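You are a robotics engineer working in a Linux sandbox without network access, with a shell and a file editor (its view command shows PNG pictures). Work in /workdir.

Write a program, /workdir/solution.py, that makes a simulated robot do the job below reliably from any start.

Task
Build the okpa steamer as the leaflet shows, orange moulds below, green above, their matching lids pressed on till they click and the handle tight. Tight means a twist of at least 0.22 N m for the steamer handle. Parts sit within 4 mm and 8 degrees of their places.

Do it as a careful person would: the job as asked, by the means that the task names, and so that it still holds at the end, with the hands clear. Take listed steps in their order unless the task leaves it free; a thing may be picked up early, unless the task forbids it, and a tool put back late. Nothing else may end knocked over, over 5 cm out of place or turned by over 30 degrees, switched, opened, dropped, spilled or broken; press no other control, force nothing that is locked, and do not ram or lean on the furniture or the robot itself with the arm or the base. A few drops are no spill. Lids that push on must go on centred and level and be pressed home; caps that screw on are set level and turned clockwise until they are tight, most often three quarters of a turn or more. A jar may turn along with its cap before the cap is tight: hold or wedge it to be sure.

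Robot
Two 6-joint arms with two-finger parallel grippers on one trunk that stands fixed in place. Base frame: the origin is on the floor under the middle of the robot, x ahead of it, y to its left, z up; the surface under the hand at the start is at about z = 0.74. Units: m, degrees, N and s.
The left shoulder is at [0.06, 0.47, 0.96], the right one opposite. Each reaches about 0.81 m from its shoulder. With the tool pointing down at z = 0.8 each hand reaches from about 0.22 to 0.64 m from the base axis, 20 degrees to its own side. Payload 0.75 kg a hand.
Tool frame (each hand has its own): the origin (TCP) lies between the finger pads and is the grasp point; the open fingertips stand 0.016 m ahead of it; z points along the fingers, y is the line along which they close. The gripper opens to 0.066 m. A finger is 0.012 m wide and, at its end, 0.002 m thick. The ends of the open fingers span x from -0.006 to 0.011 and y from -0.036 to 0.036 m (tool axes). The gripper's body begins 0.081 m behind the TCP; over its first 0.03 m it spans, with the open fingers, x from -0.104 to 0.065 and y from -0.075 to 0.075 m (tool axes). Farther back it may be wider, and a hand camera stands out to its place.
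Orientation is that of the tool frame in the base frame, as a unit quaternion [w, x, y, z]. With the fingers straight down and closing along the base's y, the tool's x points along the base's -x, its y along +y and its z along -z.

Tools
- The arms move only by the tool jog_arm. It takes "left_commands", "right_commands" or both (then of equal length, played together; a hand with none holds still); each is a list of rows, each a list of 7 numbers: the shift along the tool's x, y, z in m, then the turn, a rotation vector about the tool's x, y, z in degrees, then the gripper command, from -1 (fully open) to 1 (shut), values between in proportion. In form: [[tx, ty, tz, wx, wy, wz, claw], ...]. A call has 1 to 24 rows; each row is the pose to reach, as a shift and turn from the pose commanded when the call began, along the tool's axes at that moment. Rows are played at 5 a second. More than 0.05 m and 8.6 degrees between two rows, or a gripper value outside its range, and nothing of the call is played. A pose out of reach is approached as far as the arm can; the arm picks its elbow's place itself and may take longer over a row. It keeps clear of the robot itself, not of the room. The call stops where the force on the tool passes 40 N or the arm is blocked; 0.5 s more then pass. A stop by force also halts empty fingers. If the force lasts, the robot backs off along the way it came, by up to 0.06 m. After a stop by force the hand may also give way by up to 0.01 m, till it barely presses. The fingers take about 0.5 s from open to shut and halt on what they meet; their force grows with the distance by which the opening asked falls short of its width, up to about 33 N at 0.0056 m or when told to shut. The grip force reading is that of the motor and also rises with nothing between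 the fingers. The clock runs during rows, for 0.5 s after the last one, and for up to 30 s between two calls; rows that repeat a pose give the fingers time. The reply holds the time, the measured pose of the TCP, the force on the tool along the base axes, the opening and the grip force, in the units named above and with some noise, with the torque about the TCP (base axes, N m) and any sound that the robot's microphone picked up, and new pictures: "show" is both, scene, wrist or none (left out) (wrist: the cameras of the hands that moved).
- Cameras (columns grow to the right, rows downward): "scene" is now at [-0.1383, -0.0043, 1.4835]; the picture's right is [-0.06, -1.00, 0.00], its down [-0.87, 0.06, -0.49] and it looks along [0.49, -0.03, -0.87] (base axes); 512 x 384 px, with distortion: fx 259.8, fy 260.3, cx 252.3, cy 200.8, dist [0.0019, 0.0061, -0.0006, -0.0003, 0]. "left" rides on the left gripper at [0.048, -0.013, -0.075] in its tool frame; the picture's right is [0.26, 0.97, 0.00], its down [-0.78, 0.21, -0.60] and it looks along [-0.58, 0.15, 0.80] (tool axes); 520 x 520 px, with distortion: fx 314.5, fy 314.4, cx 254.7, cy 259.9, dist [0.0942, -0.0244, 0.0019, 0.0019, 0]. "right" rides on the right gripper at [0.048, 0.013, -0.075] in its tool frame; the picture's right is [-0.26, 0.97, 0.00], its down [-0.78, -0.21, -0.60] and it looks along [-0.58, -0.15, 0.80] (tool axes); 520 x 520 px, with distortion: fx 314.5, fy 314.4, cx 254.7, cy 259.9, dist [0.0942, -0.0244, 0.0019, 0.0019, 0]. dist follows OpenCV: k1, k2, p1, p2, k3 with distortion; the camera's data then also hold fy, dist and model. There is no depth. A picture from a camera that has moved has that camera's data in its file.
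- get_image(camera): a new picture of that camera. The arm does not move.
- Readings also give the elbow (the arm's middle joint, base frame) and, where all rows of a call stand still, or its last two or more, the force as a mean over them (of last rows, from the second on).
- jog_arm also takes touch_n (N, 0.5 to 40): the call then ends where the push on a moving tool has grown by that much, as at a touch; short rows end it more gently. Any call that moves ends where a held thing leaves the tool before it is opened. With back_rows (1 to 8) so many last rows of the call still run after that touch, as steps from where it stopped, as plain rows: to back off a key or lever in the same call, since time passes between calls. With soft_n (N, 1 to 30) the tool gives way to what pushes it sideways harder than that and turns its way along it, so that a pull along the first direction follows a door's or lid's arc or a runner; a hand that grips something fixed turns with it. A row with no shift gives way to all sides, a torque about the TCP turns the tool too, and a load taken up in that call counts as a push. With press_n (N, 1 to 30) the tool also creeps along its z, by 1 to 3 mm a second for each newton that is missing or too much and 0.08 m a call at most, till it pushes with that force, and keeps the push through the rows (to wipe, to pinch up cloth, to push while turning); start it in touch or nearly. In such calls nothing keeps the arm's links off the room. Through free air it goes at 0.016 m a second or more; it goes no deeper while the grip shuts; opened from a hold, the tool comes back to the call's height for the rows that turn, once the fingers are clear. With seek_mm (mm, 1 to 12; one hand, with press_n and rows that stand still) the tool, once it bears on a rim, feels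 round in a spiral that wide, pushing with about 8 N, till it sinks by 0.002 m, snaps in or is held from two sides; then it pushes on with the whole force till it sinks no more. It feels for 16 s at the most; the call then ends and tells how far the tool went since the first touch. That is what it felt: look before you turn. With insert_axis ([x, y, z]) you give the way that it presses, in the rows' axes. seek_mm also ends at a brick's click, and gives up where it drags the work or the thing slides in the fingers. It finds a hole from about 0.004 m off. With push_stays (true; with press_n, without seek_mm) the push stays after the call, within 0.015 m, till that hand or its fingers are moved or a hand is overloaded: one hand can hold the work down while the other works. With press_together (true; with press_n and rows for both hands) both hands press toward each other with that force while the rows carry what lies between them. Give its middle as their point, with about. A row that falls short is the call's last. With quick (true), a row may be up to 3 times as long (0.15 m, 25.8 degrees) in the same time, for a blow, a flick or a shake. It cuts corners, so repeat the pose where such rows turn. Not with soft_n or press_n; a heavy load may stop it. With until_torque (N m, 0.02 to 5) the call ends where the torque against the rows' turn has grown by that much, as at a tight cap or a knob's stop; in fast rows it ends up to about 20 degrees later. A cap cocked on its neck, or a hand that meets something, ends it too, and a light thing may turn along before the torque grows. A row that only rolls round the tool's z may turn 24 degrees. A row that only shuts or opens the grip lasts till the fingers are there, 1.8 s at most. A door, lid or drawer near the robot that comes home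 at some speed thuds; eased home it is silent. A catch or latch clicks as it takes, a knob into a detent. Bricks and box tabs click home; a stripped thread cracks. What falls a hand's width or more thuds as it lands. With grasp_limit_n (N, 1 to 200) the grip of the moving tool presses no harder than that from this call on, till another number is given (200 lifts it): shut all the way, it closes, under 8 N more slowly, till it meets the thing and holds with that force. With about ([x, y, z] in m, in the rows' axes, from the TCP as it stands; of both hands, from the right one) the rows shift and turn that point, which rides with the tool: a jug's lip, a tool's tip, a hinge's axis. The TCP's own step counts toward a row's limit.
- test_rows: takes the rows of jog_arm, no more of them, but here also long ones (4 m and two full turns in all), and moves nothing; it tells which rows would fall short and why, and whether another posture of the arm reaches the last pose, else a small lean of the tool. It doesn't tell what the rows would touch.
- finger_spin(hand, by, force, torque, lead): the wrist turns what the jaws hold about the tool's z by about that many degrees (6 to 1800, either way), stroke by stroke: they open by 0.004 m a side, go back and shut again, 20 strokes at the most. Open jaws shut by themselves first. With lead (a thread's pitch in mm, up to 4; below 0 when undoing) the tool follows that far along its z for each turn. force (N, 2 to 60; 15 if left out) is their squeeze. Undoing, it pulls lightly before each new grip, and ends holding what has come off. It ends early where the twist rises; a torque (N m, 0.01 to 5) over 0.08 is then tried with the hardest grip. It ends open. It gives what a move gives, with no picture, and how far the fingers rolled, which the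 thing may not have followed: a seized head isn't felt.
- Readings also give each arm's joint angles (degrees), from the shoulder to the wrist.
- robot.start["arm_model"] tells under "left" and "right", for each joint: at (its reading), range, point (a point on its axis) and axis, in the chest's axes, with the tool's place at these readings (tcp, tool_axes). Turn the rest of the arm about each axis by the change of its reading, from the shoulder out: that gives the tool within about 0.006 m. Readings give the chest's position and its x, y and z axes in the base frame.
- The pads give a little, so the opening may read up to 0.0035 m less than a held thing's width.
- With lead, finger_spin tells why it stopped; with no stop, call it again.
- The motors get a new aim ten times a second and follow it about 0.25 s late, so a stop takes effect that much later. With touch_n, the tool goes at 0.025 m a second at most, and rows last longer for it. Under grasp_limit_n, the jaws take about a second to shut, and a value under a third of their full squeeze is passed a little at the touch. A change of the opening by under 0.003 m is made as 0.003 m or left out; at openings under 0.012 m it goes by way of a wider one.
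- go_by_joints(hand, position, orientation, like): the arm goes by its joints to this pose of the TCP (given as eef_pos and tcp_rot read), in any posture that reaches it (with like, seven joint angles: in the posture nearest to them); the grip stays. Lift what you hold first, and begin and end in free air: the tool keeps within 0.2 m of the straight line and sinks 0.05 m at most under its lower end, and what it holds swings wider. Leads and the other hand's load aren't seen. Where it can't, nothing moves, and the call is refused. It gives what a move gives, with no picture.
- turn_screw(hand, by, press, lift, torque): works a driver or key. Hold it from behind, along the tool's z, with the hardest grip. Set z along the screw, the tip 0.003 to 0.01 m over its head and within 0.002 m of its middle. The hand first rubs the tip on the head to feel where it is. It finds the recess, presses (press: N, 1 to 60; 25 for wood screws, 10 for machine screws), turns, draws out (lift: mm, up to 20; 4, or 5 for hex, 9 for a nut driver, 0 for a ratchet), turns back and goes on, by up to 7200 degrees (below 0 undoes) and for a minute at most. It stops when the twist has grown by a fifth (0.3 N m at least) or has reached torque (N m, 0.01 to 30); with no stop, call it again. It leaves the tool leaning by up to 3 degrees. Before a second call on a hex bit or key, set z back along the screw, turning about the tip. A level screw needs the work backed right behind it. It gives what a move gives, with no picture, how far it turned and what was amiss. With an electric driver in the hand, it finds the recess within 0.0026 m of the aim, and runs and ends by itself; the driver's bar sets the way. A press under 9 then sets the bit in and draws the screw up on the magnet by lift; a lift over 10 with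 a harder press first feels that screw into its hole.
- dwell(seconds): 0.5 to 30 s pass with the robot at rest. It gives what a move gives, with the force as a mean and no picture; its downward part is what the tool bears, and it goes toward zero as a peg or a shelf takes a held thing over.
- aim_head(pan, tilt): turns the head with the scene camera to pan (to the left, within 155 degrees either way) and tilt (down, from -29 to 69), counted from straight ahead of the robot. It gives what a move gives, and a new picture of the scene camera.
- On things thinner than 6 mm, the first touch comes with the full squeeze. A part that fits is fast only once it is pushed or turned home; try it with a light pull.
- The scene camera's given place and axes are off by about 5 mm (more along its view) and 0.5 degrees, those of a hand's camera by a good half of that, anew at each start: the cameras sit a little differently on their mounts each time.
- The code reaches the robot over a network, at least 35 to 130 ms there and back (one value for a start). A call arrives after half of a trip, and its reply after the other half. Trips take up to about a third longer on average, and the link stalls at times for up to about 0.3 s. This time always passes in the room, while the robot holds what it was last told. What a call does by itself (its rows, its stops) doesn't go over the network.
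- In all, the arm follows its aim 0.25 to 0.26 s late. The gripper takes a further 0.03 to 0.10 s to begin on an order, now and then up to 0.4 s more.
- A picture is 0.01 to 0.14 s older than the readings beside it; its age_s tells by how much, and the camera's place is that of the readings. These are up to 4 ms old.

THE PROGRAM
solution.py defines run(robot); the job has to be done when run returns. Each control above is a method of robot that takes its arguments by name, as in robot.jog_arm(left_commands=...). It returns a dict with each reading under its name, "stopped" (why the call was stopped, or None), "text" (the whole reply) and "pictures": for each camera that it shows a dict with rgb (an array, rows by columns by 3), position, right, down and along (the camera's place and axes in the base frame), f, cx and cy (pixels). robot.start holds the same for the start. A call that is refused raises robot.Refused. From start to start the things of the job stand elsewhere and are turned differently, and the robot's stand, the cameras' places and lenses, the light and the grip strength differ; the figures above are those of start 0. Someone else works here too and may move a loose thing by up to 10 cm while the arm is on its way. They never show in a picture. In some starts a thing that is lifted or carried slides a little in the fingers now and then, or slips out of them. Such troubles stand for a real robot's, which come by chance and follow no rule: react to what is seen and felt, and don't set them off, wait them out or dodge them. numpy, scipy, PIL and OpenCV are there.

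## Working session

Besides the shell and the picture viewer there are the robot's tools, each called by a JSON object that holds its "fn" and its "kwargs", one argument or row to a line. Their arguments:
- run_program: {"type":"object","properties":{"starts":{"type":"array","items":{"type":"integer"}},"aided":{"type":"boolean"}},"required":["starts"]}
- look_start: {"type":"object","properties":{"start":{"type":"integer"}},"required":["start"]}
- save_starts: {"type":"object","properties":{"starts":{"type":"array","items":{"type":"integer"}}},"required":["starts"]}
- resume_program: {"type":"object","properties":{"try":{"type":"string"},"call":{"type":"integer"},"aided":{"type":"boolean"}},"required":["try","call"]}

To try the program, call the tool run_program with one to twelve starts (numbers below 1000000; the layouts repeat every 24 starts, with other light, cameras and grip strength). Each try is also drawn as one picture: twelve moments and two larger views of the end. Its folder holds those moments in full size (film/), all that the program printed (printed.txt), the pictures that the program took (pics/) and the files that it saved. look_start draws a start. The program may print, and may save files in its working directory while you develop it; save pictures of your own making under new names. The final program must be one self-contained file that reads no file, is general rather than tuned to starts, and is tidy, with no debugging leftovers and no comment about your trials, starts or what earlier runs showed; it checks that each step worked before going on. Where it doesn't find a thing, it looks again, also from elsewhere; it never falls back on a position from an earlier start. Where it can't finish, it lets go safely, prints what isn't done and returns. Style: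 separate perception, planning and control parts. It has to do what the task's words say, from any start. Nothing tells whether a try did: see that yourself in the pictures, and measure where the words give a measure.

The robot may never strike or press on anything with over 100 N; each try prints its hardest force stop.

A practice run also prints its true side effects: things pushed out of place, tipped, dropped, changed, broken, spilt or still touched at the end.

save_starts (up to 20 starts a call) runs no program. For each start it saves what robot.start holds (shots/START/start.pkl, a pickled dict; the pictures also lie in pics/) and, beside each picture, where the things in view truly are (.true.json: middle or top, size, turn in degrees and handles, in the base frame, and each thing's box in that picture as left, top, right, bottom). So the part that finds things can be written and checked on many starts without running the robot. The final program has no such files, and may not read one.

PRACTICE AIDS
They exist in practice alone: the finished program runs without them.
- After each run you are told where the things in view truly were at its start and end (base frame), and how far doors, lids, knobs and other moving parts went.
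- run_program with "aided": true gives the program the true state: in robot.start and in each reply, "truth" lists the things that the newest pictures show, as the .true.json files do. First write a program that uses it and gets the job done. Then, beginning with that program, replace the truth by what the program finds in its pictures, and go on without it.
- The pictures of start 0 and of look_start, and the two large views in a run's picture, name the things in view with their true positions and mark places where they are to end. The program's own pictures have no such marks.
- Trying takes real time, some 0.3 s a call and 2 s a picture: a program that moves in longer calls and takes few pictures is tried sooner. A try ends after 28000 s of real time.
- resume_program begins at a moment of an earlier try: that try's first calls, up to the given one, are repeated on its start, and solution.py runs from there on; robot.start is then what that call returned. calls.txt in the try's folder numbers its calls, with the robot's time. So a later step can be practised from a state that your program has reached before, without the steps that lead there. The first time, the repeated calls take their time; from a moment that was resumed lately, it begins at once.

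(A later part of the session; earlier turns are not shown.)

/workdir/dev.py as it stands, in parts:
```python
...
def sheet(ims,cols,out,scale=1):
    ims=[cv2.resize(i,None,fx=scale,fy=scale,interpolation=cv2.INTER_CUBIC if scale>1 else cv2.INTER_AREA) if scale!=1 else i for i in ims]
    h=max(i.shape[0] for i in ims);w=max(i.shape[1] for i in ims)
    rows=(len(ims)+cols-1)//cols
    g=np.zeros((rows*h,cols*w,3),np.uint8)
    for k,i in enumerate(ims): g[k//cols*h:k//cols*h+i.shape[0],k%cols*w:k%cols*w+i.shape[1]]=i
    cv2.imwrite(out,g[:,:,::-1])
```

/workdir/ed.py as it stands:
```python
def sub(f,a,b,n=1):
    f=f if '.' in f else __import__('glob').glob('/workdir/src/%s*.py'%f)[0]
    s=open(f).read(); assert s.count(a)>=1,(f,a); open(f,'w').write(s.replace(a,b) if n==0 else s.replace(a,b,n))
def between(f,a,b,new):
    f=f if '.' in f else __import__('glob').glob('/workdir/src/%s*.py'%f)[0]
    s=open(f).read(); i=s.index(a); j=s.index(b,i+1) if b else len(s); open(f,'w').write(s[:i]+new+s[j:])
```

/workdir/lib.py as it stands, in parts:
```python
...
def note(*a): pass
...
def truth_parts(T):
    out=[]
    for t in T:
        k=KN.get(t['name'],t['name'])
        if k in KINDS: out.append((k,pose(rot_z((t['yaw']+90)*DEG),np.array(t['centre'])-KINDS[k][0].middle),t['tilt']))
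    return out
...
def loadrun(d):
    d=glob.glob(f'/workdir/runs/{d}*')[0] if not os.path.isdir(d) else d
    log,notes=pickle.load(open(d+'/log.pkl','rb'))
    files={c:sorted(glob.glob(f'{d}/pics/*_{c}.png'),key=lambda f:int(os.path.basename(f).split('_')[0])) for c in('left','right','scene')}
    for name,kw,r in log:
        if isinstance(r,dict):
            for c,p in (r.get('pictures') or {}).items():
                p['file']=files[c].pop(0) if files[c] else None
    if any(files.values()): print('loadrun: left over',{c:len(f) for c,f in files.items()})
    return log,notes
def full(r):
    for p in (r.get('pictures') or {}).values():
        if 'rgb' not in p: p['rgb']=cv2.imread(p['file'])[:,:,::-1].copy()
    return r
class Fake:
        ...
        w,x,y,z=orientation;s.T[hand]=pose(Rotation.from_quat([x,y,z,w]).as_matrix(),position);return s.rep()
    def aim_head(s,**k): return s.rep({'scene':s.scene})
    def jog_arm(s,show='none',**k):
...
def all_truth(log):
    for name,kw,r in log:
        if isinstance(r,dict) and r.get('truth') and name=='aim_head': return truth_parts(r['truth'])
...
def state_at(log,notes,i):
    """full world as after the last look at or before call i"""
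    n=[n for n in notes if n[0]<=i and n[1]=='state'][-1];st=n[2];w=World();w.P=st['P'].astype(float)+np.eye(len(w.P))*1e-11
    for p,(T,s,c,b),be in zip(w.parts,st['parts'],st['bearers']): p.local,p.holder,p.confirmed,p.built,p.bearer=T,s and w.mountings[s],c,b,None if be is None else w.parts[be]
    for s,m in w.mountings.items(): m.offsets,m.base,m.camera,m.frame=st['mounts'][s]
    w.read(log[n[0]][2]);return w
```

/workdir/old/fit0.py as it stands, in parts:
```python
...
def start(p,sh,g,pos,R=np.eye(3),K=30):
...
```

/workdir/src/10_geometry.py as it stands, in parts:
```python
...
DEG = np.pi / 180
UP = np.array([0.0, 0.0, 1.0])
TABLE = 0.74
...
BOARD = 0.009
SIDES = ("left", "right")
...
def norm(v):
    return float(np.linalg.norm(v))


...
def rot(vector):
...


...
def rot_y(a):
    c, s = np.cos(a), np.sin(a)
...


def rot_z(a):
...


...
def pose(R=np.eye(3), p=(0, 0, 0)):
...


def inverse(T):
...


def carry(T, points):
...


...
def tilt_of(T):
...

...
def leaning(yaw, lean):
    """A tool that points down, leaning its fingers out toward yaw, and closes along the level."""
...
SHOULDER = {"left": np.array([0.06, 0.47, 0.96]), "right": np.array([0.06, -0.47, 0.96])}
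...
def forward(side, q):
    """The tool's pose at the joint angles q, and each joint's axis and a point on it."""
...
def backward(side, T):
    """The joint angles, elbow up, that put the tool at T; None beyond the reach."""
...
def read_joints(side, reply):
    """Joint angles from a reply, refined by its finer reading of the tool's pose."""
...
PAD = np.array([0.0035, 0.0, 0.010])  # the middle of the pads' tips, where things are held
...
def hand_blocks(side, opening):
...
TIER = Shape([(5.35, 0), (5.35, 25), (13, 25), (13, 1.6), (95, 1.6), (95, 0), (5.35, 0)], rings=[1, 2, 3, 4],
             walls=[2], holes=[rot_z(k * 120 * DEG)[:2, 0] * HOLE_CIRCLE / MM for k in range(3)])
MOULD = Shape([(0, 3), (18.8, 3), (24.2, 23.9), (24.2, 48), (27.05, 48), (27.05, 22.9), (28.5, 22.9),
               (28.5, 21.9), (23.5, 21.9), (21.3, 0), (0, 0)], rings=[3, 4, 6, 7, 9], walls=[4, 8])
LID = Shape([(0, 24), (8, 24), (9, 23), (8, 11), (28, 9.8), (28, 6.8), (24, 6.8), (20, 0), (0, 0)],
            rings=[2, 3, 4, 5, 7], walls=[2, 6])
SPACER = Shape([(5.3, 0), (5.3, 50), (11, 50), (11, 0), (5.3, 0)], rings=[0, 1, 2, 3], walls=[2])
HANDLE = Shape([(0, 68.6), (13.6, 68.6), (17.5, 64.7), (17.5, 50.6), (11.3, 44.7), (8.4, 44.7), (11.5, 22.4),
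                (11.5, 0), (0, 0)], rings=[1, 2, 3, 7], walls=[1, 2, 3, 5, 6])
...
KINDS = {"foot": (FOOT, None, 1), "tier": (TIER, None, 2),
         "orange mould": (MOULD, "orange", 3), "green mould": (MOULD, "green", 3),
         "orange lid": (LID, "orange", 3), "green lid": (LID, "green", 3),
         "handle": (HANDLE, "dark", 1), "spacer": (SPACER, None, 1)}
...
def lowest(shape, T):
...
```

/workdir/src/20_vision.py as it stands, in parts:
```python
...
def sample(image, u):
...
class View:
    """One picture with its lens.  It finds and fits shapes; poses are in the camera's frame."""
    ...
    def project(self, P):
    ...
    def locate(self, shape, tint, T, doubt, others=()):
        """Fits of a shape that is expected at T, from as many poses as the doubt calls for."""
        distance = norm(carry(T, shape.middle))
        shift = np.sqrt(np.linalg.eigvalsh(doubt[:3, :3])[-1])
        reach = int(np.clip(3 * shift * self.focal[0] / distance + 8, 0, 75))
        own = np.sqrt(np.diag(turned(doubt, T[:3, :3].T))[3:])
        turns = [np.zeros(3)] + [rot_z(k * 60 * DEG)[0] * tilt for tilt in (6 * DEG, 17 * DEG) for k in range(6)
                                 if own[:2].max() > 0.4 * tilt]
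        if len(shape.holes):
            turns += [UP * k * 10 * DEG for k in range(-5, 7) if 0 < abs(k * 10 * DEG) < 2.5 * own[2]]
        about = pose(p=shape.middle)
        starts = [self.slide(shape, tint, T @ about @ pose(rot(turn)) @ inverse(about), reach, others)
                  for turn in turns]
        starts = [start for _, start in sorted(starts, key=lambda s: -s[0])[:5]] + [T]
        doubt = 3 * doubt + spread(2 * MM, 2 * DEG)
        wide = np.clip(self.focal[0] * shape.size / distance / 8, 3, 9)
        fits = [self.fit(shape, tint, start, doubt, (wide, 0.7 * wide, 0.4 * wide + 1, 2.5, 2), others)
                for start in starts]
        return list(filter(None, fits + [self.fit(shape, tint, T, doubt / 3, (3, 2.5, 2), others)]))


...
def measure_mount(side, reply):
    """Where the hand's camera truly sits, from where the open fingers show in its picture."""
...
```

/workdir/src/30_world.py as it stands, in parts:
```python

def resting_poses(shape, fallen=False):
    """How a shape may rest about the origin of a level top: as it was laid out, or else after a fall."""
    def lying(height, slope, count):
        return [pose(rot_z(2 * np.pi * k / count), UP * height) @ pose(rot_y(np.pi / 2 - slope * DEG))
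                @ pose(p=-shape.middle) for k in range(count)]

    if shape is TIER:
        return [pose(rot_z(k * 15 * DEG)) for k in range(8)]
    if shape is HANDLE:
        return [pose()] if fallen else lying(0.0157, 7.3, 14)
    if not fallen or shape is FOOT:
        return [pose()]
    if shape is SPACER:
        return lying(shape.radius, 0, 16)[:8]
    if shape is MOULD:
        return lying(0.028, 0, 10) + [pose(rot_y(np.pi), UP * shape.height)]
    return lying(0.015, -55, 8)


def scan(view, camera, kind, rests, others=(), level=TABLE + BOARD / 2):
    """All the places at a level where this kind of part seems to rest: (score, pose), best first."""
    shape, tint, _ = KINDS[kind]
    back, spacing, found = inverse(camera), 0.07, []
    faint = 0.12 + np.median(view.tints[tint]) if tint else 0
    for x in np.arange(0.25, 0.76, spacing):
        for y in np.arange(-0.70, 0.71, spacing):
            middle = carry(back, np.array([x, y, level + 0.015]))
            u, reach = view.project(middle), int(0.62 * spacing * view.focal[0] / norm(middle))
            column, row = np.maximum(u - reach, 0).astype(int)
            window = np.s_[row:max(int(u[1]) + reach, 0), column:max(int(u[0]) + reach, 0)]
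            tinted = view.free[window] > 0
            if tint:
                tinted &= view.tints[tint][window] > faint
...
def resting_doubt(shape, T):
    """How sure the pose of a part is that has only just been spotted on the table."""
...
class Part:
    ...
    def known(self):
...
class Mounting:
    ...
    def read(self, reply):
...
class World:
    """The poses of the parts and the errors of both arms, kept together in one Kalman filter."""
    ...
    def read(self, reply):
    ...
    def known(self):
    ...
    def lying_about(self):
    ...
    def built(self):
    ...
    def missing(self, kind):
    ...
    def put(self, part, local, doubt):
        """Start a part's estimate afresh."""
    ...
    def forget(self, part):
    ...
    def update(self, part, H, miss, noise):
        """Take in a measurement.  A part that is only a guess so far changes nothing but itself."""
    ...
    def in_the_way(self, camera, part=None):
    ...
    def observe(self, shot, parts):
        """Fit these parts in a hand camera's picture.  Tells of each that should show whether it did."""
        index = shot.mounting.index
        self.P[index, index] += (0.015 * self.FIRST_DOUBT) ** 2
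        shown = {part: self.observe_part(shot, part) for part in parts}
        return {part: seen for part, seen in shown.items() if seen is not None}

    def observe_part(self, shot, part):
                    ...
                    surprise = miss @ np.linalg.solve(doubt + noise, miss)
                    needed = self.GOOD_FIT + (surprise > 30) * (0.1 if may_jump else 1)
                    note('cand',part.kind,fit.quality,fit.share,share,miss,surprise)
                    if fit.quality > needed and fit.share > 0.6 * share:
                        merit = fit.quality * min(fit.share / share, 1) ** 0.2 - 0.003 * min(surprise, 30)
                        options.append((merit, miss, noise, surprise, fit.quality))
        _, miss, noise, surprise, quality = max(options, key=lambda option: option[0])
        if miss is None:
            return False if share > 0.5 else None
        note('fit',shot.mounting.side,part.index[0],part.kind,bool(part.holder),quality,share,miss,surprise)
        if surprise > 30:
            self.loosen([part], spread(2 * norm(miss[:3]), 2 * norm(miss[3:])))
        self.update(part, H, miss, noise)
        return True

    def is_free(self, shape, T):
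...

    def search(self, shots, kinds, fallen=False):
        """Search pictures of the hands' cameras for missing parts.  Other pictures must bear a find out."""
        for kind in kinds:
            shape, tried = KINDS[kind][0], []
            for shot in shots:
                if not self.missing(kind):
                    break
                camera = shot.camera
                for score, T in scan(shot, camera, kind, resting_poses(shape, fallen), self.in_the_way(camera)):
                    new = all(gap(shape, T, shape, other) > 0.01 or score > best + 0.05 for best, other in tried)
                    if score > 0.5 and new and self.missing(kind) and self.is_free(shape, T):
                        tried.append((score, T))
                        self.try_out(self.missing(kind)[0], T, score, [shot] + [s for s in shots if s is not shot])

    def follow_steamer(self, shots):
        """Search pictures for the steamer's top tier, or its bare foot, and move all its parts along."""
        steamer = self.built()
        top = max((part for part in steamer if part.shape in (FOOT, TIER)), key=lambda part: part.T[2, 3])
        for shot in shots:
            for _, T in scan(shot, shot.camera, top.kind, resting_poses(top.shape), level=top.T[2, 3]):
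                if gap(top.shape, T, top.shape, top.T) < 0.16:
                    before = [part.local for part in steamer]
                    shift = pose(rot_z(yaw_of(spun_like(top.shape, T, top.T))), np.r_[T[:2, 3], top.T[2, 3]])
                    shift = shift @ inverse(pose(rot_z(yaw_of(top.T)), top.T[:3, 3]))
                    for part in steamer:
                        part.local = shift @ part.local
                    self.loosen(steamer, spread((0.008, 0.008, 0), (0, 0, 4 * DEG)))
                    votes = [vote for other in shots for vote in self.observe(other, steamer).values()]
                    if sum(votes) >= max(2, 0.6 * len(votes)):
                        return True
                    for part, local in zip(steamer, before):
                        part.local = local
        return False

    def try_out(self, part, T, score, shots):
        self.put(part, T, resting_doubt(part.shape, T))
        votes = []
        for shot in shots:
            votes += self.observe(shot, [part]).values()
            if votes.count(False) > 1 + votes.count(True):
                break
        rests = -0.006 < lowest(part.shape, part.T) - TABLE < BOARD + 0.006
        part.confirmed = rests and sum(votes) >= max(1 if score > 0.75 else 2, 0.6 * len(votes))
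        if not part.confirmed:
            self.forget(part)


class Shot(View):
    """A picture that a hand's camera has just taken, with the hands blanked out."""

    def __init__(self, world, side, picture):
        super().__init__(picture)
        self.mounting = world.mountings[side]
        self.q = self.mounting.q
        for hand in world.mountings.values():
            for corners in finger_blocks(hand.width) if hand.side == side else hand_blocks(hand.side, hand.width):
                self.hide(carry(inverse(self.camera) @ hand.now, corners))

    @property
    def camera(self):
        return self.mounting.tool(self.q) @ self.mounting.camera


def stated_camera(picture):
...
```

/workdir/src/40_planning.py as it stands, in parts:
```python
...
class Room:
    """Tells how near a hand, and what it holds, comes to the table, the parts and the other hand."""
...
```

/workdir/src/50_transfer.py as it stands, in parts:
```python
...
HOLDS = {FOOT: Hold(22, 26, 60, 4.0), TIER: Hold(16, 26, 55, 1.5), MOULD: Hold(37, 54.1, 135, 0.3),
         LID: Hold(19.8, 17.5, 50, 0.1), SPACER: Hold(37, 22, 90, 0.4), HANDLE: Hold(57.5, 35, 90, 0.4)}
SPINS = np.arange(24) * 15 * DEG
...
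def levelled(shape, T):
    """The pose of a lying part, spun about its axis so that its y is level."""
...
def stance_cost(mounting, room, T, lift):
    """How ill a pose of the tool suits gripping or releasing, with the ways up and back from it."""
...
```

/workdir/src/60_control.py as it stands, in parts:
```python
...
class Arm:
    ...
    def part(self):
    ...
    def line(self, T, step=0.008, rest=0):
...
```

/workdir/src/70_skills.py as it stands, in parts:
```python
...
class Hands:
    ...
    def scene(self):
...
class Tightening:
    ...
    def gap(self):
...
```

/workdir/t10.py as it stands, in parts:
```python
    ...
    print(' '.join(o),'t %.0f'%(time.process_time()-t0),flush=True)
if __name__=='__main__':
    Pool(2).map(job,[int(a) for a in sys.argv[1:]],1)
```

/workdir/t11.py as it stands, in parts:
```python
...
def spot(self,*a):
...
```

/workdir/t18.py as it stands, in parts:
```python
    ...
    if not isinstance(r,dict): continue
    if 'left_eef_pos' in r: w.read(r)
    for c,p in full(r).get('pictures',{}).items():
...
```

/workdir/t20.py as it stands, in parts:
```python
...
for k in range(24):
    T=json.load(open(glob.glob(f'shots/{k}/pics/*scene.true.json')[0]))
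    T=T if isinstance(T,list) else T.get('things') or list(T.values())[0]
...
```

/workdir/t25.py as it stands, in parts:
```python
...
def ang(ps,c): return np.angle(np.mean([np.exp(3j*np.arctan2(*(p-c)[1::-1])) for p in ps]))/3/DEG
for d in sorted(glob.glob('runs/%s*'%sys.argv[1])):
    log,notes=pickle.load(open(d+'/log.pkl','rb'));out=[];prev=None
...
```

View /workdir/tmp/a.png

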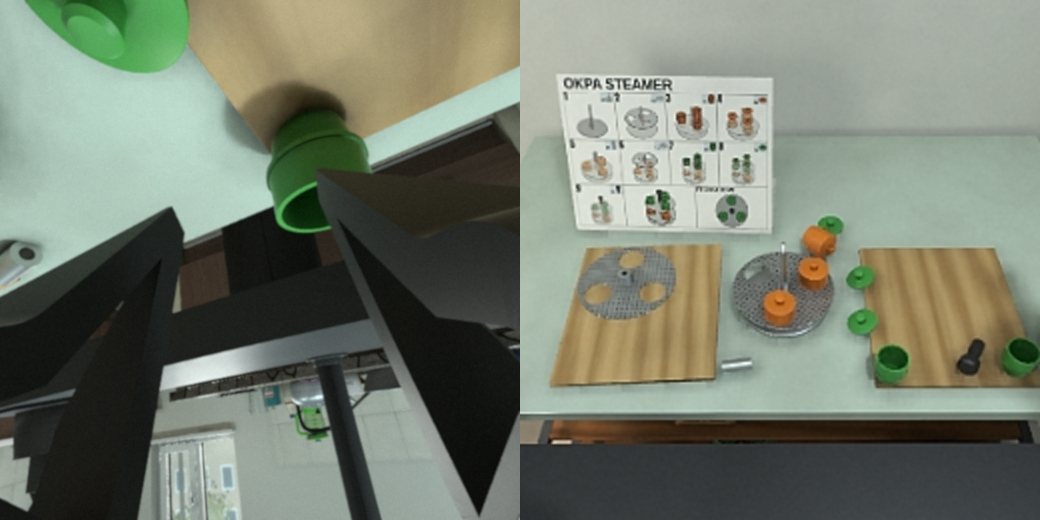

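```bash
cd /workdir; export OMP_NUM_THREADS=1 OPENBLAS_NUM_THREADS=1; python - <<'E'
from lib import *
names=set()
ims=[]
for k in range(24):
    T=json.load(open(glob.glob(f'shots/{k}/pics/*scene.true.json')[0]))
    T=T if isinstance(T,list) else T.get('things') or list(T.values())[0]
    names|={t['name'] for t in T}
    im=cv2.cvtColor(cv2.imread(glob.glob(f'shots/{k}/pics/*scene.png')[0]),cv2.COLOR_BGR2RGB)[0:240,60:450].copy()
    cv2.putText(im,str(k),(4,20),0,.7,(255,0,0),2);ims.append(im)
print(names)
sheet(ims,4,'tmp/a.png',1)
E
```

```text
{'spacer tube', 'green lid', 'green mould', 'steamer tier', 'orange mould', 'steamer foot', 'orange lid'}
```

View /workdir/tmp/a.png

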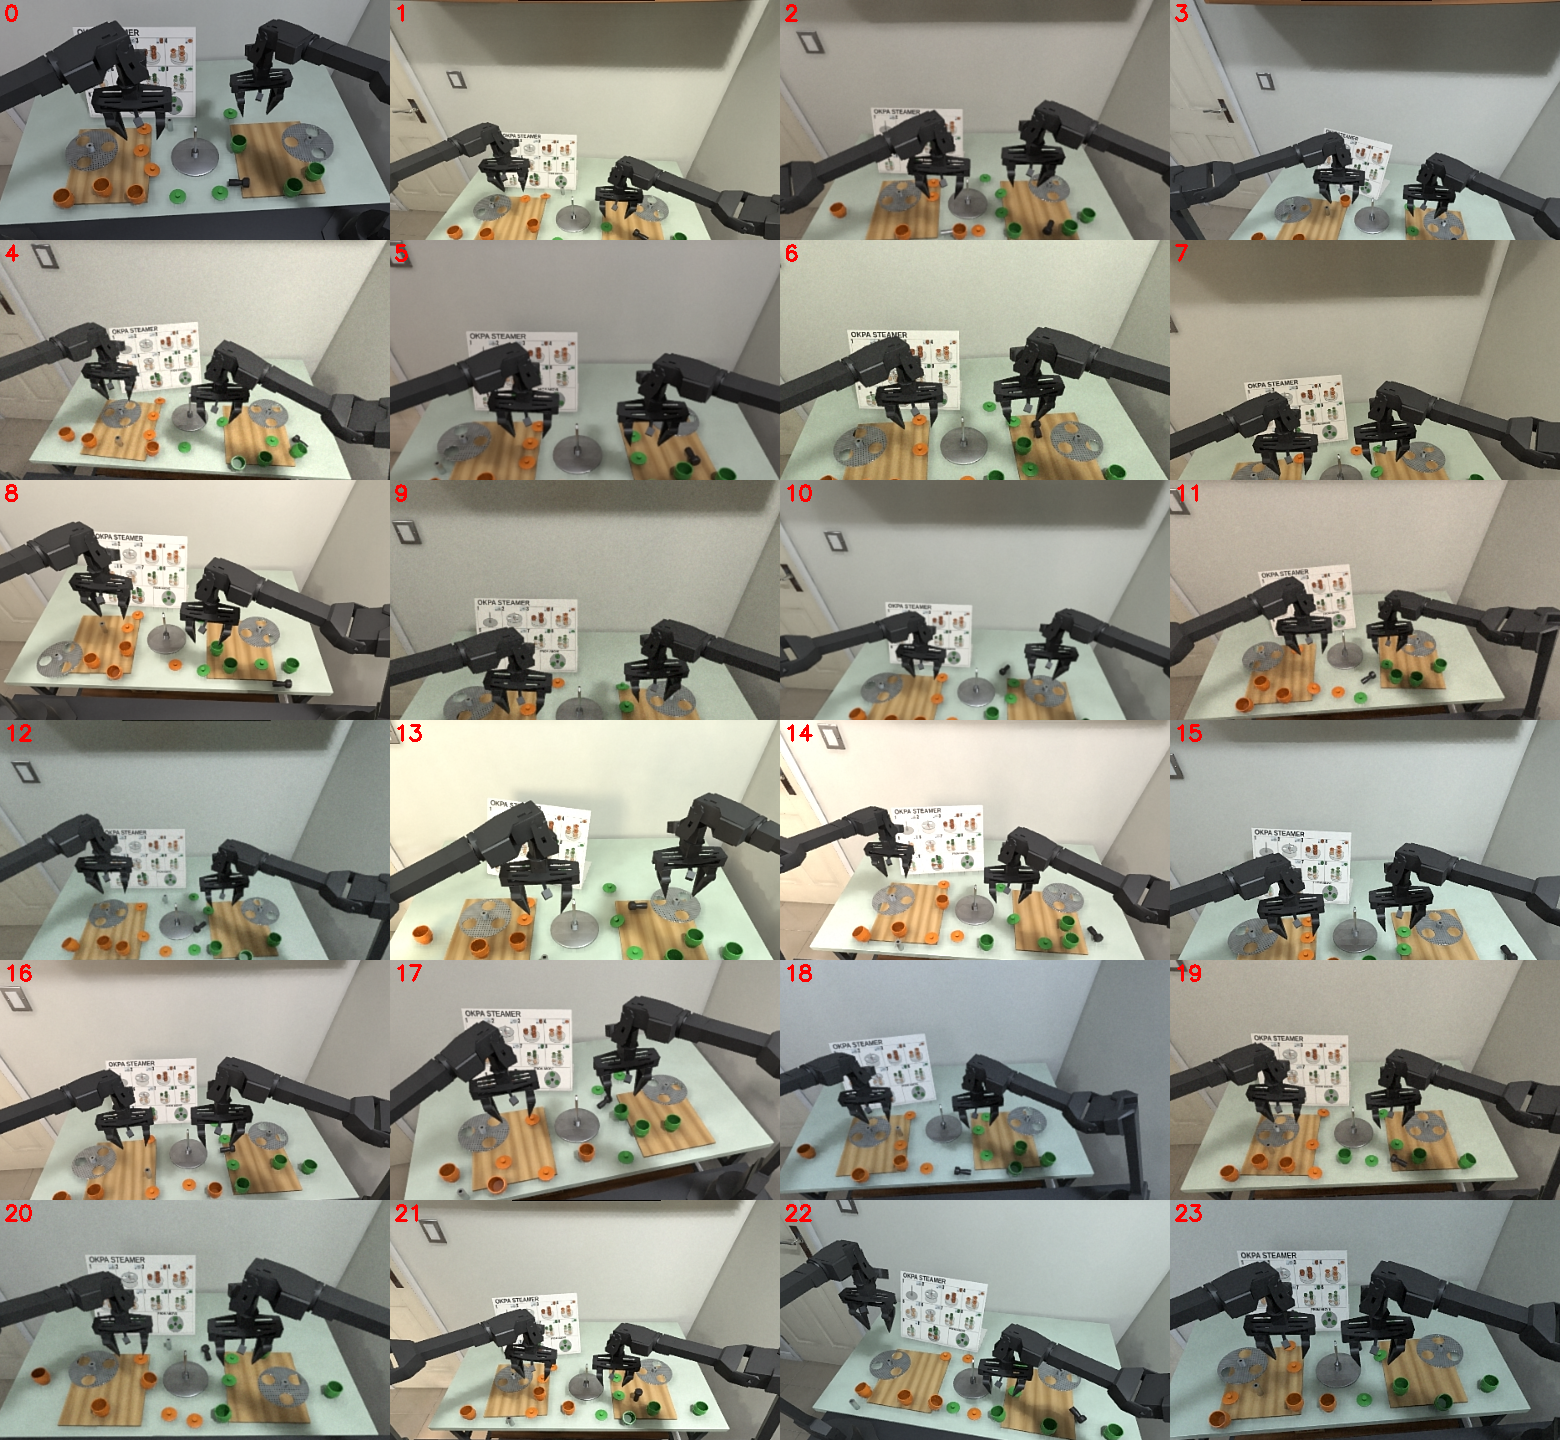

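```bash
cd /workdir; export OMP_NUM_THREADS=1 OPENBLAS_NUM_THREADS=1; cat > t26.py <<'E'
# top-down rectified scene pictures with the hands' far corners
from lib import *
ims=[]
for d in sorted(glob.glob('runs/%s*'%sys.argv[1])):
    log,notes=loadrun(d)
    p=[full(r)['pictures']['scene'] for n,k,r in log if n=='aim_head'][0]
    v=View(p);back=inverse(stated_camera(p))
    X,Y=np.meshgrid(np.arange(.9,.5,-.002),np.arange(.55,-.2,-.002),indexing='ij')
    u=v.project(carry(back,np.c_[X.ravel(),Y.ravel(),0*X.ravel()+TABLE])).reshape(*X.shape,2)
    im=sample(p['rgb'],u).copy()
    for x in (.6,.7,.8): cv2.line(im,(0,int((.9-x)/.002)),(20,int((.9-x)/.002)),(255,0,0),1)
    for n,k,r in log:
        if isinstance(r,dict) and 'left_eef_pos' in r:
            for s in SIDES:
                C=carry(forward(s,read_joints(s,r))[0],np.vstack(hand_blocks(s,.04)))
                C=C[(C[:,0]>.62)&(C[:,2]<1.0)]
                for c in C: cv2.circle(im,(int((.55-c[1])/.002),int((.9-c[0])/.002)),1,(255,0,0) if c[2]<.82 else (0,160,0) if c[2]<.9 else (0,0,255),-1)
    cv2.putText(im,d[-3:],(24,20),0,.6,(255,0,0),2);ims.append(im)
sheet(ims,4,'tmp/a.png',1)
E
python t26.py 019
```

```text
(no output)
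```

View /workdir/tmp/a.png

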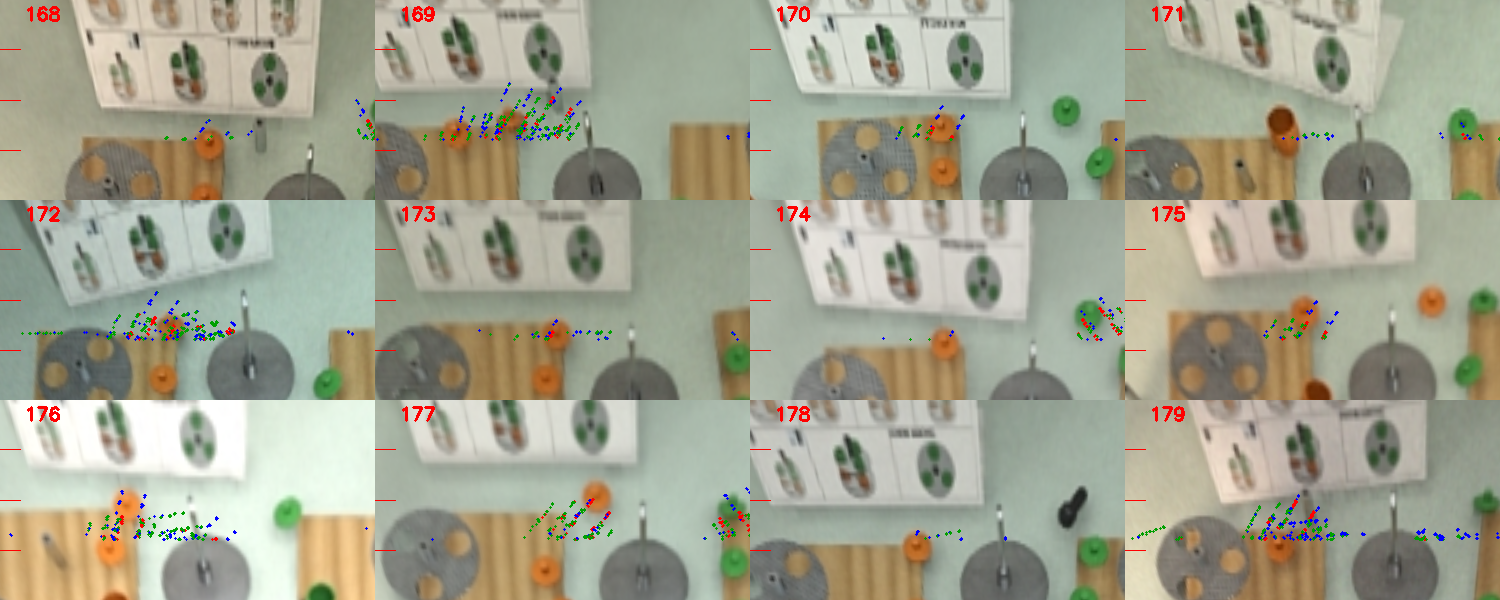

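```bash
cd /workdir; export OMP_NUM_THREADS=1 OPENBLAS_NUM_THREADS=1; cat > t27.py <<'E'
from lib import *
def tool(h,lean,spin,roll):
    R=rot_z(spin)@rot([roll,0,0])@leaning(0,lean);return pose(R,UP*h.height-R@PAD)
for run,i,kind in (('019_start175',999,'orange lid'),('019_start176',411,'green lid'),('019_start178',422,'handle'),('019_start179',429,'green lid')):
    log,notes=loadrun(run);w=state_at(log,notes,i)
    ps=[p for p in w.lying_about() if p.kind==kind and not p.built]
    p=max(ps,key=lambda p:p.T[0,3]);print(run,kind,p.T[:3,3],'tilt %.0f'%(tilt_of(p.T)/DEG),'axis',p.T[:3,2],'foot',w.foot.T[:2,3])
    h=HOLDS[p.shape];T=levelled(p.shape,p.T)
    for name in ('as is','bare foot','alone'):
        if name=='bare foot':
            for b in w.built()[1:]: w.forget(b)
        if name=='alone':
            for o in w.known():
                if o is not p: w.forget(o)
        out=[]
        for s in SIDES:
            room=Room(w,s,h.opening,[p],floor=min(lowest(p.shape,T),TABLE+BOARD))
            for roll in (0,-10,10,-20,20,-30,30):
                c=min((stance_cost(w.mountings[s],room,T@tool(h,l*DEG,sp,roll*DEG),.04),l,round(sp/DEG)) for l in range(0,91,5) for sp in SPINS)
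                if np.isfinite(c[0]): out.append('%s r%d: %.1f l%d'%(s[0],roll,c[0],c[1]))
        print('  ',name,' | '.join(out))
E
python t27.py
```

```text
019_start175 orange lid [ 0.67 -0.06  0.74] tilt 1 axis [-0.   -0.01  1.  ] foot [0.51 0.01]
   as is r r0: 4.3 l55 | r r10: 2.6 l50 | r r-20: 4.8 l50 | r r20: 2.8 l50
   bare foot r r0: 3.9 l55 | r r10: 2.6 l50 | r r-20: 3.5 l50 | r r20: 2.8 l50
   alone r r0: 3.9 l55 | r r10: 2.6 l50 | r r-20: 3.5 l50 | r r20: 2.8 l50
019_start176 green lid [ 0.65 -0.02  0.74] tilt 13 axis [-0.    0.22  0.97] foot [0.55 0.09]
   as is 
   bare foot 
   alone 
019_start178 handle [ 0.68 -0.11  0.75] tilt 83 axis [-0.84  0.52  0.12] foot [0.51 0.05]
   as is 
   bare foot r r-20: 4.1 l50 | r r-30: 3.7 l50
   alone r r-20: 4.1 l50 | r r-30: 3.7 l50
019_start179 green lid [ 0.7  -0.16  0.74] tilt 22 axis [ 0.37 -0.04  0.93] foot [0.56 0.02]
   as is r r0: 0.6 l65 | r r-10: 0.6 l70 | r r10: 0.4 l65 | r r-20: 0.6 l60 | r r20: 0.5 l60 | r r-30: 0.5 l60 | r r30: 0.7 l60
   bare foot r r0: 0.6 l65 | r r-10: 0.6 l70 | r r10: 0.4 l65 | r r-20: 0.6 l60 | r r20: 0.5 l60 | r r-30: 0.5 l60 | r r30: 0.7 l60
   alone r r0: 0.6 l65 | r r-10: 0.6 l70 | r r10: 0.4 l65 | r r-20: 0.6 l60 | r r20: 0.5 l60 | r r-30: 0.5 l60 | r r30: 0.7 l60
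```

```bash
cd /workdir; export OMP_NUM_THREADS=1 OPENBLAS_NUM_THREADS=1; python - <<'E'
from lib import *
s=pickle.load(open('shots/0/start.pkl','rb'))
print(np.array(s['arm_model']['right']['range']))
for d in (.70,.72,.73,.74,.75,.76):
    print(d,end=' ')
    for lean in (40,45,50,55,60):
        T=pose(p=SHOULDER['right']*[1,1,0]+[d,0,.74])@HOLDS[LID].tool(lean*DEG,0)
        q=backward('right',T)
        print('| l%d'%lean, None if q is None else np.round(q[[1,2,4]]/DEG).astype(int),end=' ')
    print()
log,notes=loadrun('019_start176');w=state_at(log,notes,411)
print(w.mountings['right'].offsets/DEG)
print([t for n,k,r in log if isinstance(r,dict) for t in r.get('truth') or [] if t['name']=='green lid' and t['centre'][0]>.63 and t['centre'][2]<.8][:1])
qs=np.array([read_joints(s,r) for run in range(168,180) for n,k,r in pickle.load(open('runs/019_start%d/log.pkl'%run,'rb'))[0] if isinstance(r,dict) and 'left_eef_pos' in r for s in SIDES])/DEG
print(qs.min(0),qs.max(0))
E
```

```text
[[-175.  175.]
 [-104.   70.]
 [   0.    0.]
 [   2.  178.]
 [-175.  175.]
 [-105.  126.]
 [-175.  175.]]
0.7 | l40 [62 52 26] | l45 [61 58 16] | l50 [60 63  7] | l55 [59 67  1] | l60 [60 70 10] 
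0.72 | l40 [69 39 33] | l45 [66 47 22] | l50 [64 54 12] | l55 [63 58  3] | l60 [63 62  5] 
0.73 | l40 [74 29 38] | l45 [69 41 25] | l50 [67 48 15] | l55 [66 54  6] | l60 [65 57  3] 
0.74 | l40 None | l45 [73 32 30] | l50 [70 42 19] | l55 [68 48  9] | l60 [68 52  0] 
0.75 | l40 None | l45 None | l50 [74 33 23] | l55 [71 41 12] | l60 [70 47  3] 
0.76 | l40 None | l45 None | l50 [81 19 30] | l55 [75 33 17] | l60 [74 40  7] 
[ 0.01 -0.33 -0.46  0.52 -0.52  5.32]
[{'name': 'green lid', 'centre': [0.65, -0.024, 0.756], 'size': [0.056, 0.056, 0.024], 'yaw': -18.0, 'tilt': 13, 'foot_top_z': [0.737, 0.776]}]
[ -82.45  -34.77   28.93 -121.67   12.96 -161.39] [ 75.21  65.92 141.92  74.32 115.44 155.21]
```

```bash
cd /workdir; export OMP_NUM_THREADS=1 OPENBLAS_NUM_THREADS=1; sed -n 36,62p src/30_world.py; grep -H "missing\|new survey\|find_again" runs/019*/say.txt | sed 's/runs.019_start//; s/say.txt//' | cut -c1-170 | head -40; for k in 4 5; do python - <<E
import json,glob
T=json.load(open(glob.glob('shots/$k/pics/*scene.true.json')[0]))
T=T if isinstance(T,list) else T.get('things') or list(T.values())[0]
print([(t['name'],t['centre'],t['tilt']) for t in T if 'mould' in t['name'] or 'spacer' in t['name']])
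E
done
```

```text
                continue
            tries = [(*view.slide(shape, tint, back @ pose(p=(x, y, level)) @ rest, reach), rest) for rest in rests]
            score, T, rest = max(tries, key=lambda t: t[0])
            sight = carry(camera @ T, shape.middle) - camera[:3, 3]
            offset = carry(rest, shape.middle)
            place = camera[:3, 3] + sight * (level + offset[2] - camera[2, 3]) / sight[2] - offset
            if score > 0.12 and 0.2 < place[0] < 0.78:
                found.append((score, pose(p=place) @ rest))
    best, rated = [], []
    for _, T in sorted(found, key=lambda f: -f[0]):
        if len(best) < 10 and all(gap(shape, T, shape, other) > shape.radius for other in best):
            best.append(T)
    for T in best:
        score, slid = view.slide(shape, tint, back @ T, 4)
        fit = view.fit(shape, tint, slid, turned(resting_doubt(shape, T), back[:3, :3]), (4, 3, 2, 2), others)
        if fit and fit.share > 0.6:
            rated.append(((score + fit.quality) / 2, camera @ fit.T))
    return sorted(rated, key=lambda f: -f[0])


def gap(shape, T, other, place):
    """The level distance between the middles of two parts."""
    return norm((carry(T, shape.middle) - carry(place, other.middle))[:2])


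def resting_doubt(shape, T):
    """How sure the pose of a part is that has only just been spotted on the table."""
168/:#46 missing []
168/:#241 find_again orange lid [[0.397, -0.057, 0.796], [0.284, 0.109, 0.746], [0.49, -0.105, 0.797]] was [0.29 0.12 0.74]
169/:#46 missing []
169/:#269 find_again tier [None, [0.521, 0.101, 0.773]] was [0.52 0.1  0.74]
169/:#271 new survey for tier
169/:#317 new survey for tier
169/:#361 new survey for tier
170/:#47 missing ['spacer']
170/:#215 new survey for spacer
170/:#275 find_again spacer [None] was [ 0.4  -0.15  0.74]
170/:#277 new survey for spacer
171/:#46 missing []
172/:#47 missing ['green mould', 'handle']
172/:#317 new survey for green mould
172/:#375 find_again green mould [[0.545, -0.0, 0.828], [0.511, 0.097, 0.828], [0.366, -0.386, 0.746]] was [ 0.37 -0.4   0.74]
173/:#47 missing ['orange mould', 'spacer']
173/:#137 new survey for orange mould
173/:#186 new survey for orange mould
173/:#320 new survey for spacer
174/:#47 missing []
174/:#285 find_again green mould [[0.3, -0.11, 0.738], [0.424, -0.292, 0.747], [0.294, -0.501, 0.738]] was [ 0.43 -0.22  0.74]
175/:#47 missing []
176/:#46 missing []
177/:#47 missing []
177/:#282 find_again green mould [[0.345, 0.029, 0.74], [0.373, -0.415, 0.746], [0.4, -0.278, 0.749]] was [0.35 0.03 0.74]
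178/:#47 missing []
179/:#47 missing []
[('orange mould', [0.343, 0.202, 0.768], 13), ('orange mould', [0.396, 0.585, 0.764], 0), ('orange mould', [0.363, 0.47, 0.773], 0), ('green mould', [0.373, -0.392, 0.77], 23), ('green mould', [0.321, -0.25, 0.773], 0), ('green mould', [0.299, -0.144, 0.77], 22), ('spacer tube', [0.37, 0.346, 0.774], 0)]
[('orange mould', [0.327, 0.458, 0.77], 21), ('orange mould', [0.323, 0.07, 0.764], 0), ('orange mould', [0.347, 0.306, 0.773], 0), ('green mould', [0.371, -0.441, 0.773], 0), ('green mould', [0.393, -0.314, 0.773], 0), ('green mould', [0.329, -0.204, 0.77], 20), ('spacer tube', [0.412, 0.479, 0.765], 0)]
```

```bash
cd /workdir; export OMP_NUM_THREADS=1 OPENBLAS_NUM_THREADS=1; cat > t28.py <<'E'
# crops of a true place in all survey pictures: t28.py run kind x y z
from lib import *
log,notes=loadrun(sys.argv[1]);kind=sys.argv[2];P=np.array(sys.argv[3:6],float);shape=KINDS[kind][0]
w=state_at(log,notes,54);ims=[]
for i,(n,k,r) in enumerate(log[:48]):
    if not isinstance(r,dict) or i==0: continue
    if 'left_eef_pos' in r: w.read(r)
    for c,p in full(r).get('pictures',{}).items():
        if c=='scene': v=View(p);cam=stated_camera(p)
        else: v=Shot(w,c,p);cam=v.camera
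        m=carry(inverse(cam),P);u=v.project(m)
        if m[2]>0 and (u>5).all() and (u<515).all() and norm(m)<(1.2 if c=='scene' else .6):
            h=int(v.focal[0]*.06/norm(m));im=cv2.resize(cv2.getRectSubPix(p['rgb'],(2*h,2*h),tuple(map(float,u))),(240,240),interpolation=cv2.INTER_CUBIC)
            cands=[] if c=='scene' else [(round(s,2),round(tilt_of(T)/DEG)) for s,T in scan(v,cam,kind,resting_poses(shape)) if norm((carry(T,shape.middle)-P)[:2])<.03]
            cv2.putText(im,'%d %s %.2f'%(i,c[0],norm(m)),(2,14),0,.5,(255,0,0),1);ims.append(im);print(i,c,cands)
cv2.imwrite('tmp/%s.png'%sys.argv[6],np.hstack(ims+[ims[0]*0]*7)[:,:240*7,::-1])
E
python t28.py 019_start172 "green mould" .373 -.392 .77 a1; python t28.py 019_start173 "orange mould" .327 .458 .77 a2; python t28.py 019_start173 spacer .412 .479 .765 a3; python -c "
import cv2,numpy as np
cv2.imwrite('tmp/a.png',np.vstack([cv2.imread('tmp/a%d.png'%k) for k in (1,2,3)]))"
```

```text
3 scene []
28 right []
30 right []
32 right [(np.float64(0.63), 12)]
34 right [(np.float64(0.54), 9)]
36 right []
3 scene []
6 left []
10 left [(np.float64(0.47), 6)]
12 left [(np.float64(0.52), 8)]
3 scene []
6 left [(np.float64(0.41), 3)]
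8 left []
10 left [(np.float64(0.74), 1)]
12 left [(np.float64(0.62), 1), (np.float64(0.29), 1), (np.float64(0.23), 2)]
```

View /workdir/tmp/a.png

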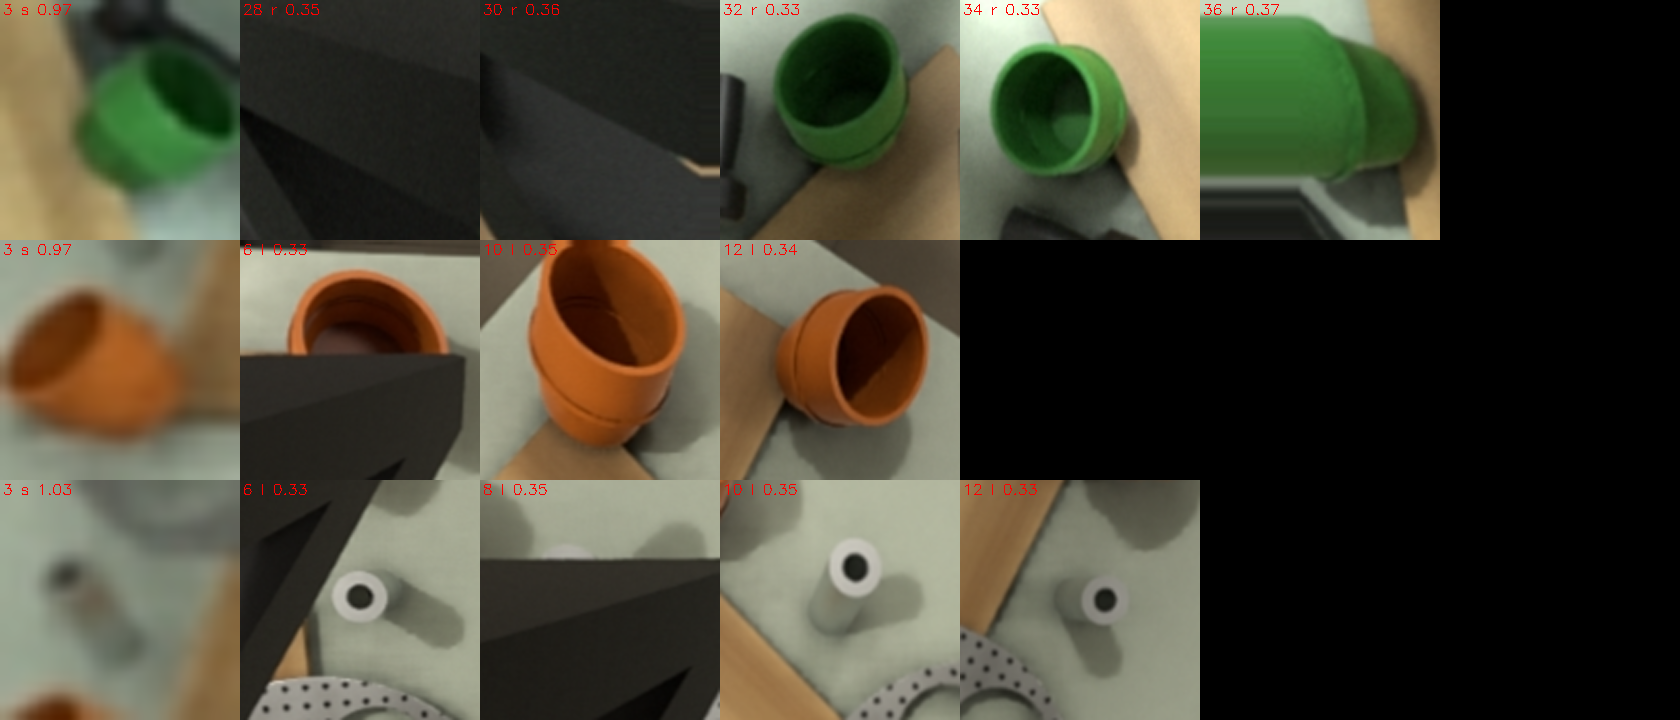

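```bash
cd /workdir; export OMP_NUM_THREADS=1 OPENBLAS_NUM_THREADS=1; cat > t18.py <<'E'
# replay the survey of runs offline: t18.py [-v] run...
import lib
from lib import *
import resource
from multiprocessing import Pool
V='-v' in sys.argv
def replay(run):
    log,notes=loadrun(run);t=time.process_time()
    w=World();st=full(log[0][2]);w.read(st);truth=[]
    for s,m in w.mountings.items(): m.camera,_=measure_mount(s,st)
    shots=[];end=min([n[0] for n in notes if n[1]=='state']+[48])
    for n,k,r in log[1:min(end,48)]:
        if not isinstance(r,dict): continue
        if 'left_eef_pos' in r: w.read(r)
        for c,p in full(r).get('pictures',{}).items():
            if c=='scene': w.spot(p,('foot','tier','handle'))
            else: shots.append(Shot(w,c,p));w.observe(shots[-1],w.lying_about())
    lay=int(run.split('start')[1])%24
    T=json.load(open(glob.glob(f'shots/{lay}/pics/*scene.true.json')[0]));T=T if isinstance(T,list) else T.get('things') or list(T.values())[0]
    truth=all_truth(log) or truth_parts(T)
    if V:
        old=World.try_out
        def new(self,part,T,score,shots,*a):
            rec=[];lib.note=lambda *a:rec.append(a) if a[0] in('cand','fit') else None
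            old(self,part,T,score,shots,*a)
            d=min([gap(part.shape,T,part.shape,X) for k,X,_ in truth if k==part.kind]+[9])
            if part.known!=(d<.025): print('  try',part.kind,T[:3,3],'score %.2f'%score,'off %.3f'%d,'known',part.known,' '.join('%s%.2f'%('*' if a[0]=='fit' else '',a[5] if a[0]=='fit' else a[2]) for a in rec)[:260])
        World.try_out=new
    t1=time.process_time()
    w.search(shots,[k for k in KINDS if k!='handle'])
    if V: World.try_out=old
    bad=[(p.kind,np.round(p.middle,2).tolist()) for p in w.known() if p.kind!='handle' and min([gap(p.shape,p.T,p.shape,X) for k,X,_ in truth if k==p.kind]+[9])>.012]
    print(run,len(shots),'shots %.0f+%.0f s'%(t1-t,time.process_time()-t1),resource.getrusage(0).ru_maxrss//1024,'MB missing',[p.kind for p in w.parts if not p.known],'bad',bad,flush=True)
if __name__=='__main__':
    runs=[os.path.basename(d) for a in sys.argv[1:] if a!='-v' for d in sorted(glob.glob('runs/'+a+'*'))]
    Pool(2).map(replay,runs,1)
E
python t18.py -v 019_start170 019_start172 019_start173
```

```text
  try green mould [ 0.36 -0.4   0.75] score 0.61 off 0.010 known False 0.68 0.61 0.59 0.60 0.51 0.61 0.60 *0.68 0.55 0.55 0.51
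  try green mould [ 0.29 -0.15  0.76] score 0.53 off 0.007 known False 0.53 0.39 0.47 0.55 0.51 0.55 0.54 *0.55 0.38 0.30 0.32 0.51 0.46 0.43 0.69 0.68 0.49
019_start172 18 shots 7+16 s 190 MB missing ['green mould', 'handle'] bad []
019_start170 18 shots 8+29 s 186 MB missing ['spacer'] bad []
  try orange mould [0.32 0.46 0.75] score 0.53 off 0.003 known False 0.45 0.50 0.45 0.45 0.45 0.45 0.41 0.71 0.87 0.58 0.60 0.31 0.50 0.48 *0.87 0.41 0.35 0.34
  try spacer [0.41 0.48 0.74] score 0.74 off 0.005 known False 0.89 0.89 0.89 *0.89 0.79 0.71 0.71 *0.79 0.80 0.80 0.79 *0.80
019_start173 18 shots 7+31 s 214 MB missing ['orange mould', 'spacer'] bad []
```

```bash
cd /workdir; export OMP_NUM_THREADS=1 OPENBLAS_NUM_THREADS=1; cp -r src old/src_019; python - <<'E'
from ed import *
# --- resting poses: the spacer may lie from the start
between('30','def resting_poses','def scan','''def resting_poses(shape, fallen=False):
    """How a shape may rest about the origin of a level top: as it was laid out, or else after a fall."""
    def lying(height, slope, count):
        return [pose(rot_z(2 * np.pi * k / count), UP * height) @ pose(rot_y(np.pi / 2 - slope * DEG))
                @ pose(p=-shape.middle) for k in range(count)]

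    if shape is TIER:
        return [pose(rot_z(k * 15 * DEG)) for k in range(8)]
    if shape is HANDLE:
        return lying(0.0157, 7.3, 14) + [pose()] * fallen
    if shape is SPACER:
        return [pose()] + lying(shape.radius, 0, 16)[:8]
    if shape is MOULD:
        return [pose()] + (lying(0.028, 0, 10) + [pose(rot_y(np.pi), UP * shape.height)]) * fallen
    return [pose()] + lying(0.015, -55, 8) * (fallen and shape is LID)


''')
sub('30','for x in np.arange(0.25, 0.76, spacing):','for x in np.arange(0.25, 0.82, spacing):')
sub('30','0.2 < place[0] < 0.78','0.2 < place[0] < 0.82')
sub('30','''        """Fit these parts in a hand camera's picture.  Tells of each that should show whether it did."""''',
 '''        """Fit these parts in a hand camera's picture.  Tells of each that should show how well it did, or 0."""''')
sub('30','return False if share > 0.5 else None','return 0 if share > 0.5 else None')
sub('30','''        self.update(part, H, miss, noise)
        return True''','''        self.update(part, H, miss, noise)
        return quality''')
between('30','    def search(self','    def follow_steamer','''    def search(self, shots, kinds, fallen=False):
        """Search pictures of the hands' cameras for missing parts, and try out the best finds first."""
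        for kind in filter(self.missing, kinds):
            shape, tried = KINDS[kind][0], []
            finds = [(score, T, shot) for shot in shots for score, T
                     in scan(shot, shot.camera, kind, resting_poses(shape, fallen), self.in_the_way(shot.camera))]
            for score, T, shot in sorted(finds, key=lambda find: -find[0]):
                new = sum(gap(shape, T, shape, other) < 0.015 for other in tried) < 2
                if score > 0.45 and new and self.missing(kind) and self.is_free(shape, T):
                    tried.append(T)
                    self.try_out(self.missing(kind)[0], T, sorted(shots, key=lambda other: other is not shot))

    def try_out(self, part, T, shots):
        """Take a find for true if the pictures agree on it, and it stays at its height."""
        level = lowest(part.shape, T)
        for _ in range(2):
            self.put(part, T, resting_doubt(part.shape, T))
            votes, good = {}, []
            for shot in shots:
                if len(votes) <= 2 * len(good) + 1:
                    votes.update((shot, quality) for quality in self.observe(shot, [part]).values())
                    good = list(filter(None, votes.values()))
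            if not good:
                break
            rests = min(level, TABLE) - 0.012 < lowest(part.shape, part.T) < max(level, TABLE + BOARD) + 0.01
            note('try',part.kind,part.T,list(votes.values()),rests)
            if rests and len(good) >= 0.6 * len(votes) and sum(good) > 0.58 * len(good) + 0.2:
                part.confirmed = True
                return
            T, shots = part.T, sorted(shots, key=lambda shot: -votes.get(shot, 0))
        self.forget(part)

''')
between('30','    def try_out(self, part, T, score, shots):','class Shot','\n')
sub('30','if sum(votes) >= max(2, 0.6 * len(votes)):','if np.count_nonzero(votes) >= max(2, 0.6 * len(votes)):')
sub('20','for tilt in (6 * DEG, 17 * DEG) for k','for tilt in (7 * DEG, 20 * DEG) for k')
s=open('t18.py').read()
s=s.replace('def new(self,part,T,score,shots,*a):','def new(self,part,T,shots,*a):').replace("in('cand','fit')","=='try'").replace('old(self,part,T,score,shots,*a)','old(self,part,T,shots,*a)')
i=s.index('            if part.known!=');j=s.index('        World.try_out=new')
s=s[:i]+"            if part.known!=(d<.025) or part.kind=='spacer' and rec: print('  try',part.kind,T[:3,3],'off %.3f'%d,'known',part.known,[(np.round(a[3],2).tolist(),a[4],round(lowest(part.shape,a[2]),3)) for a in rec])\n"+s[j:]
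open('t18.py','w').write(s)
E
time python t18.py -v 019 010 | cut -c1-220
```

```text
Still running in the background as job /tmp/bash_jobs.1000/1f76468bb1fd (pid 17149).
```

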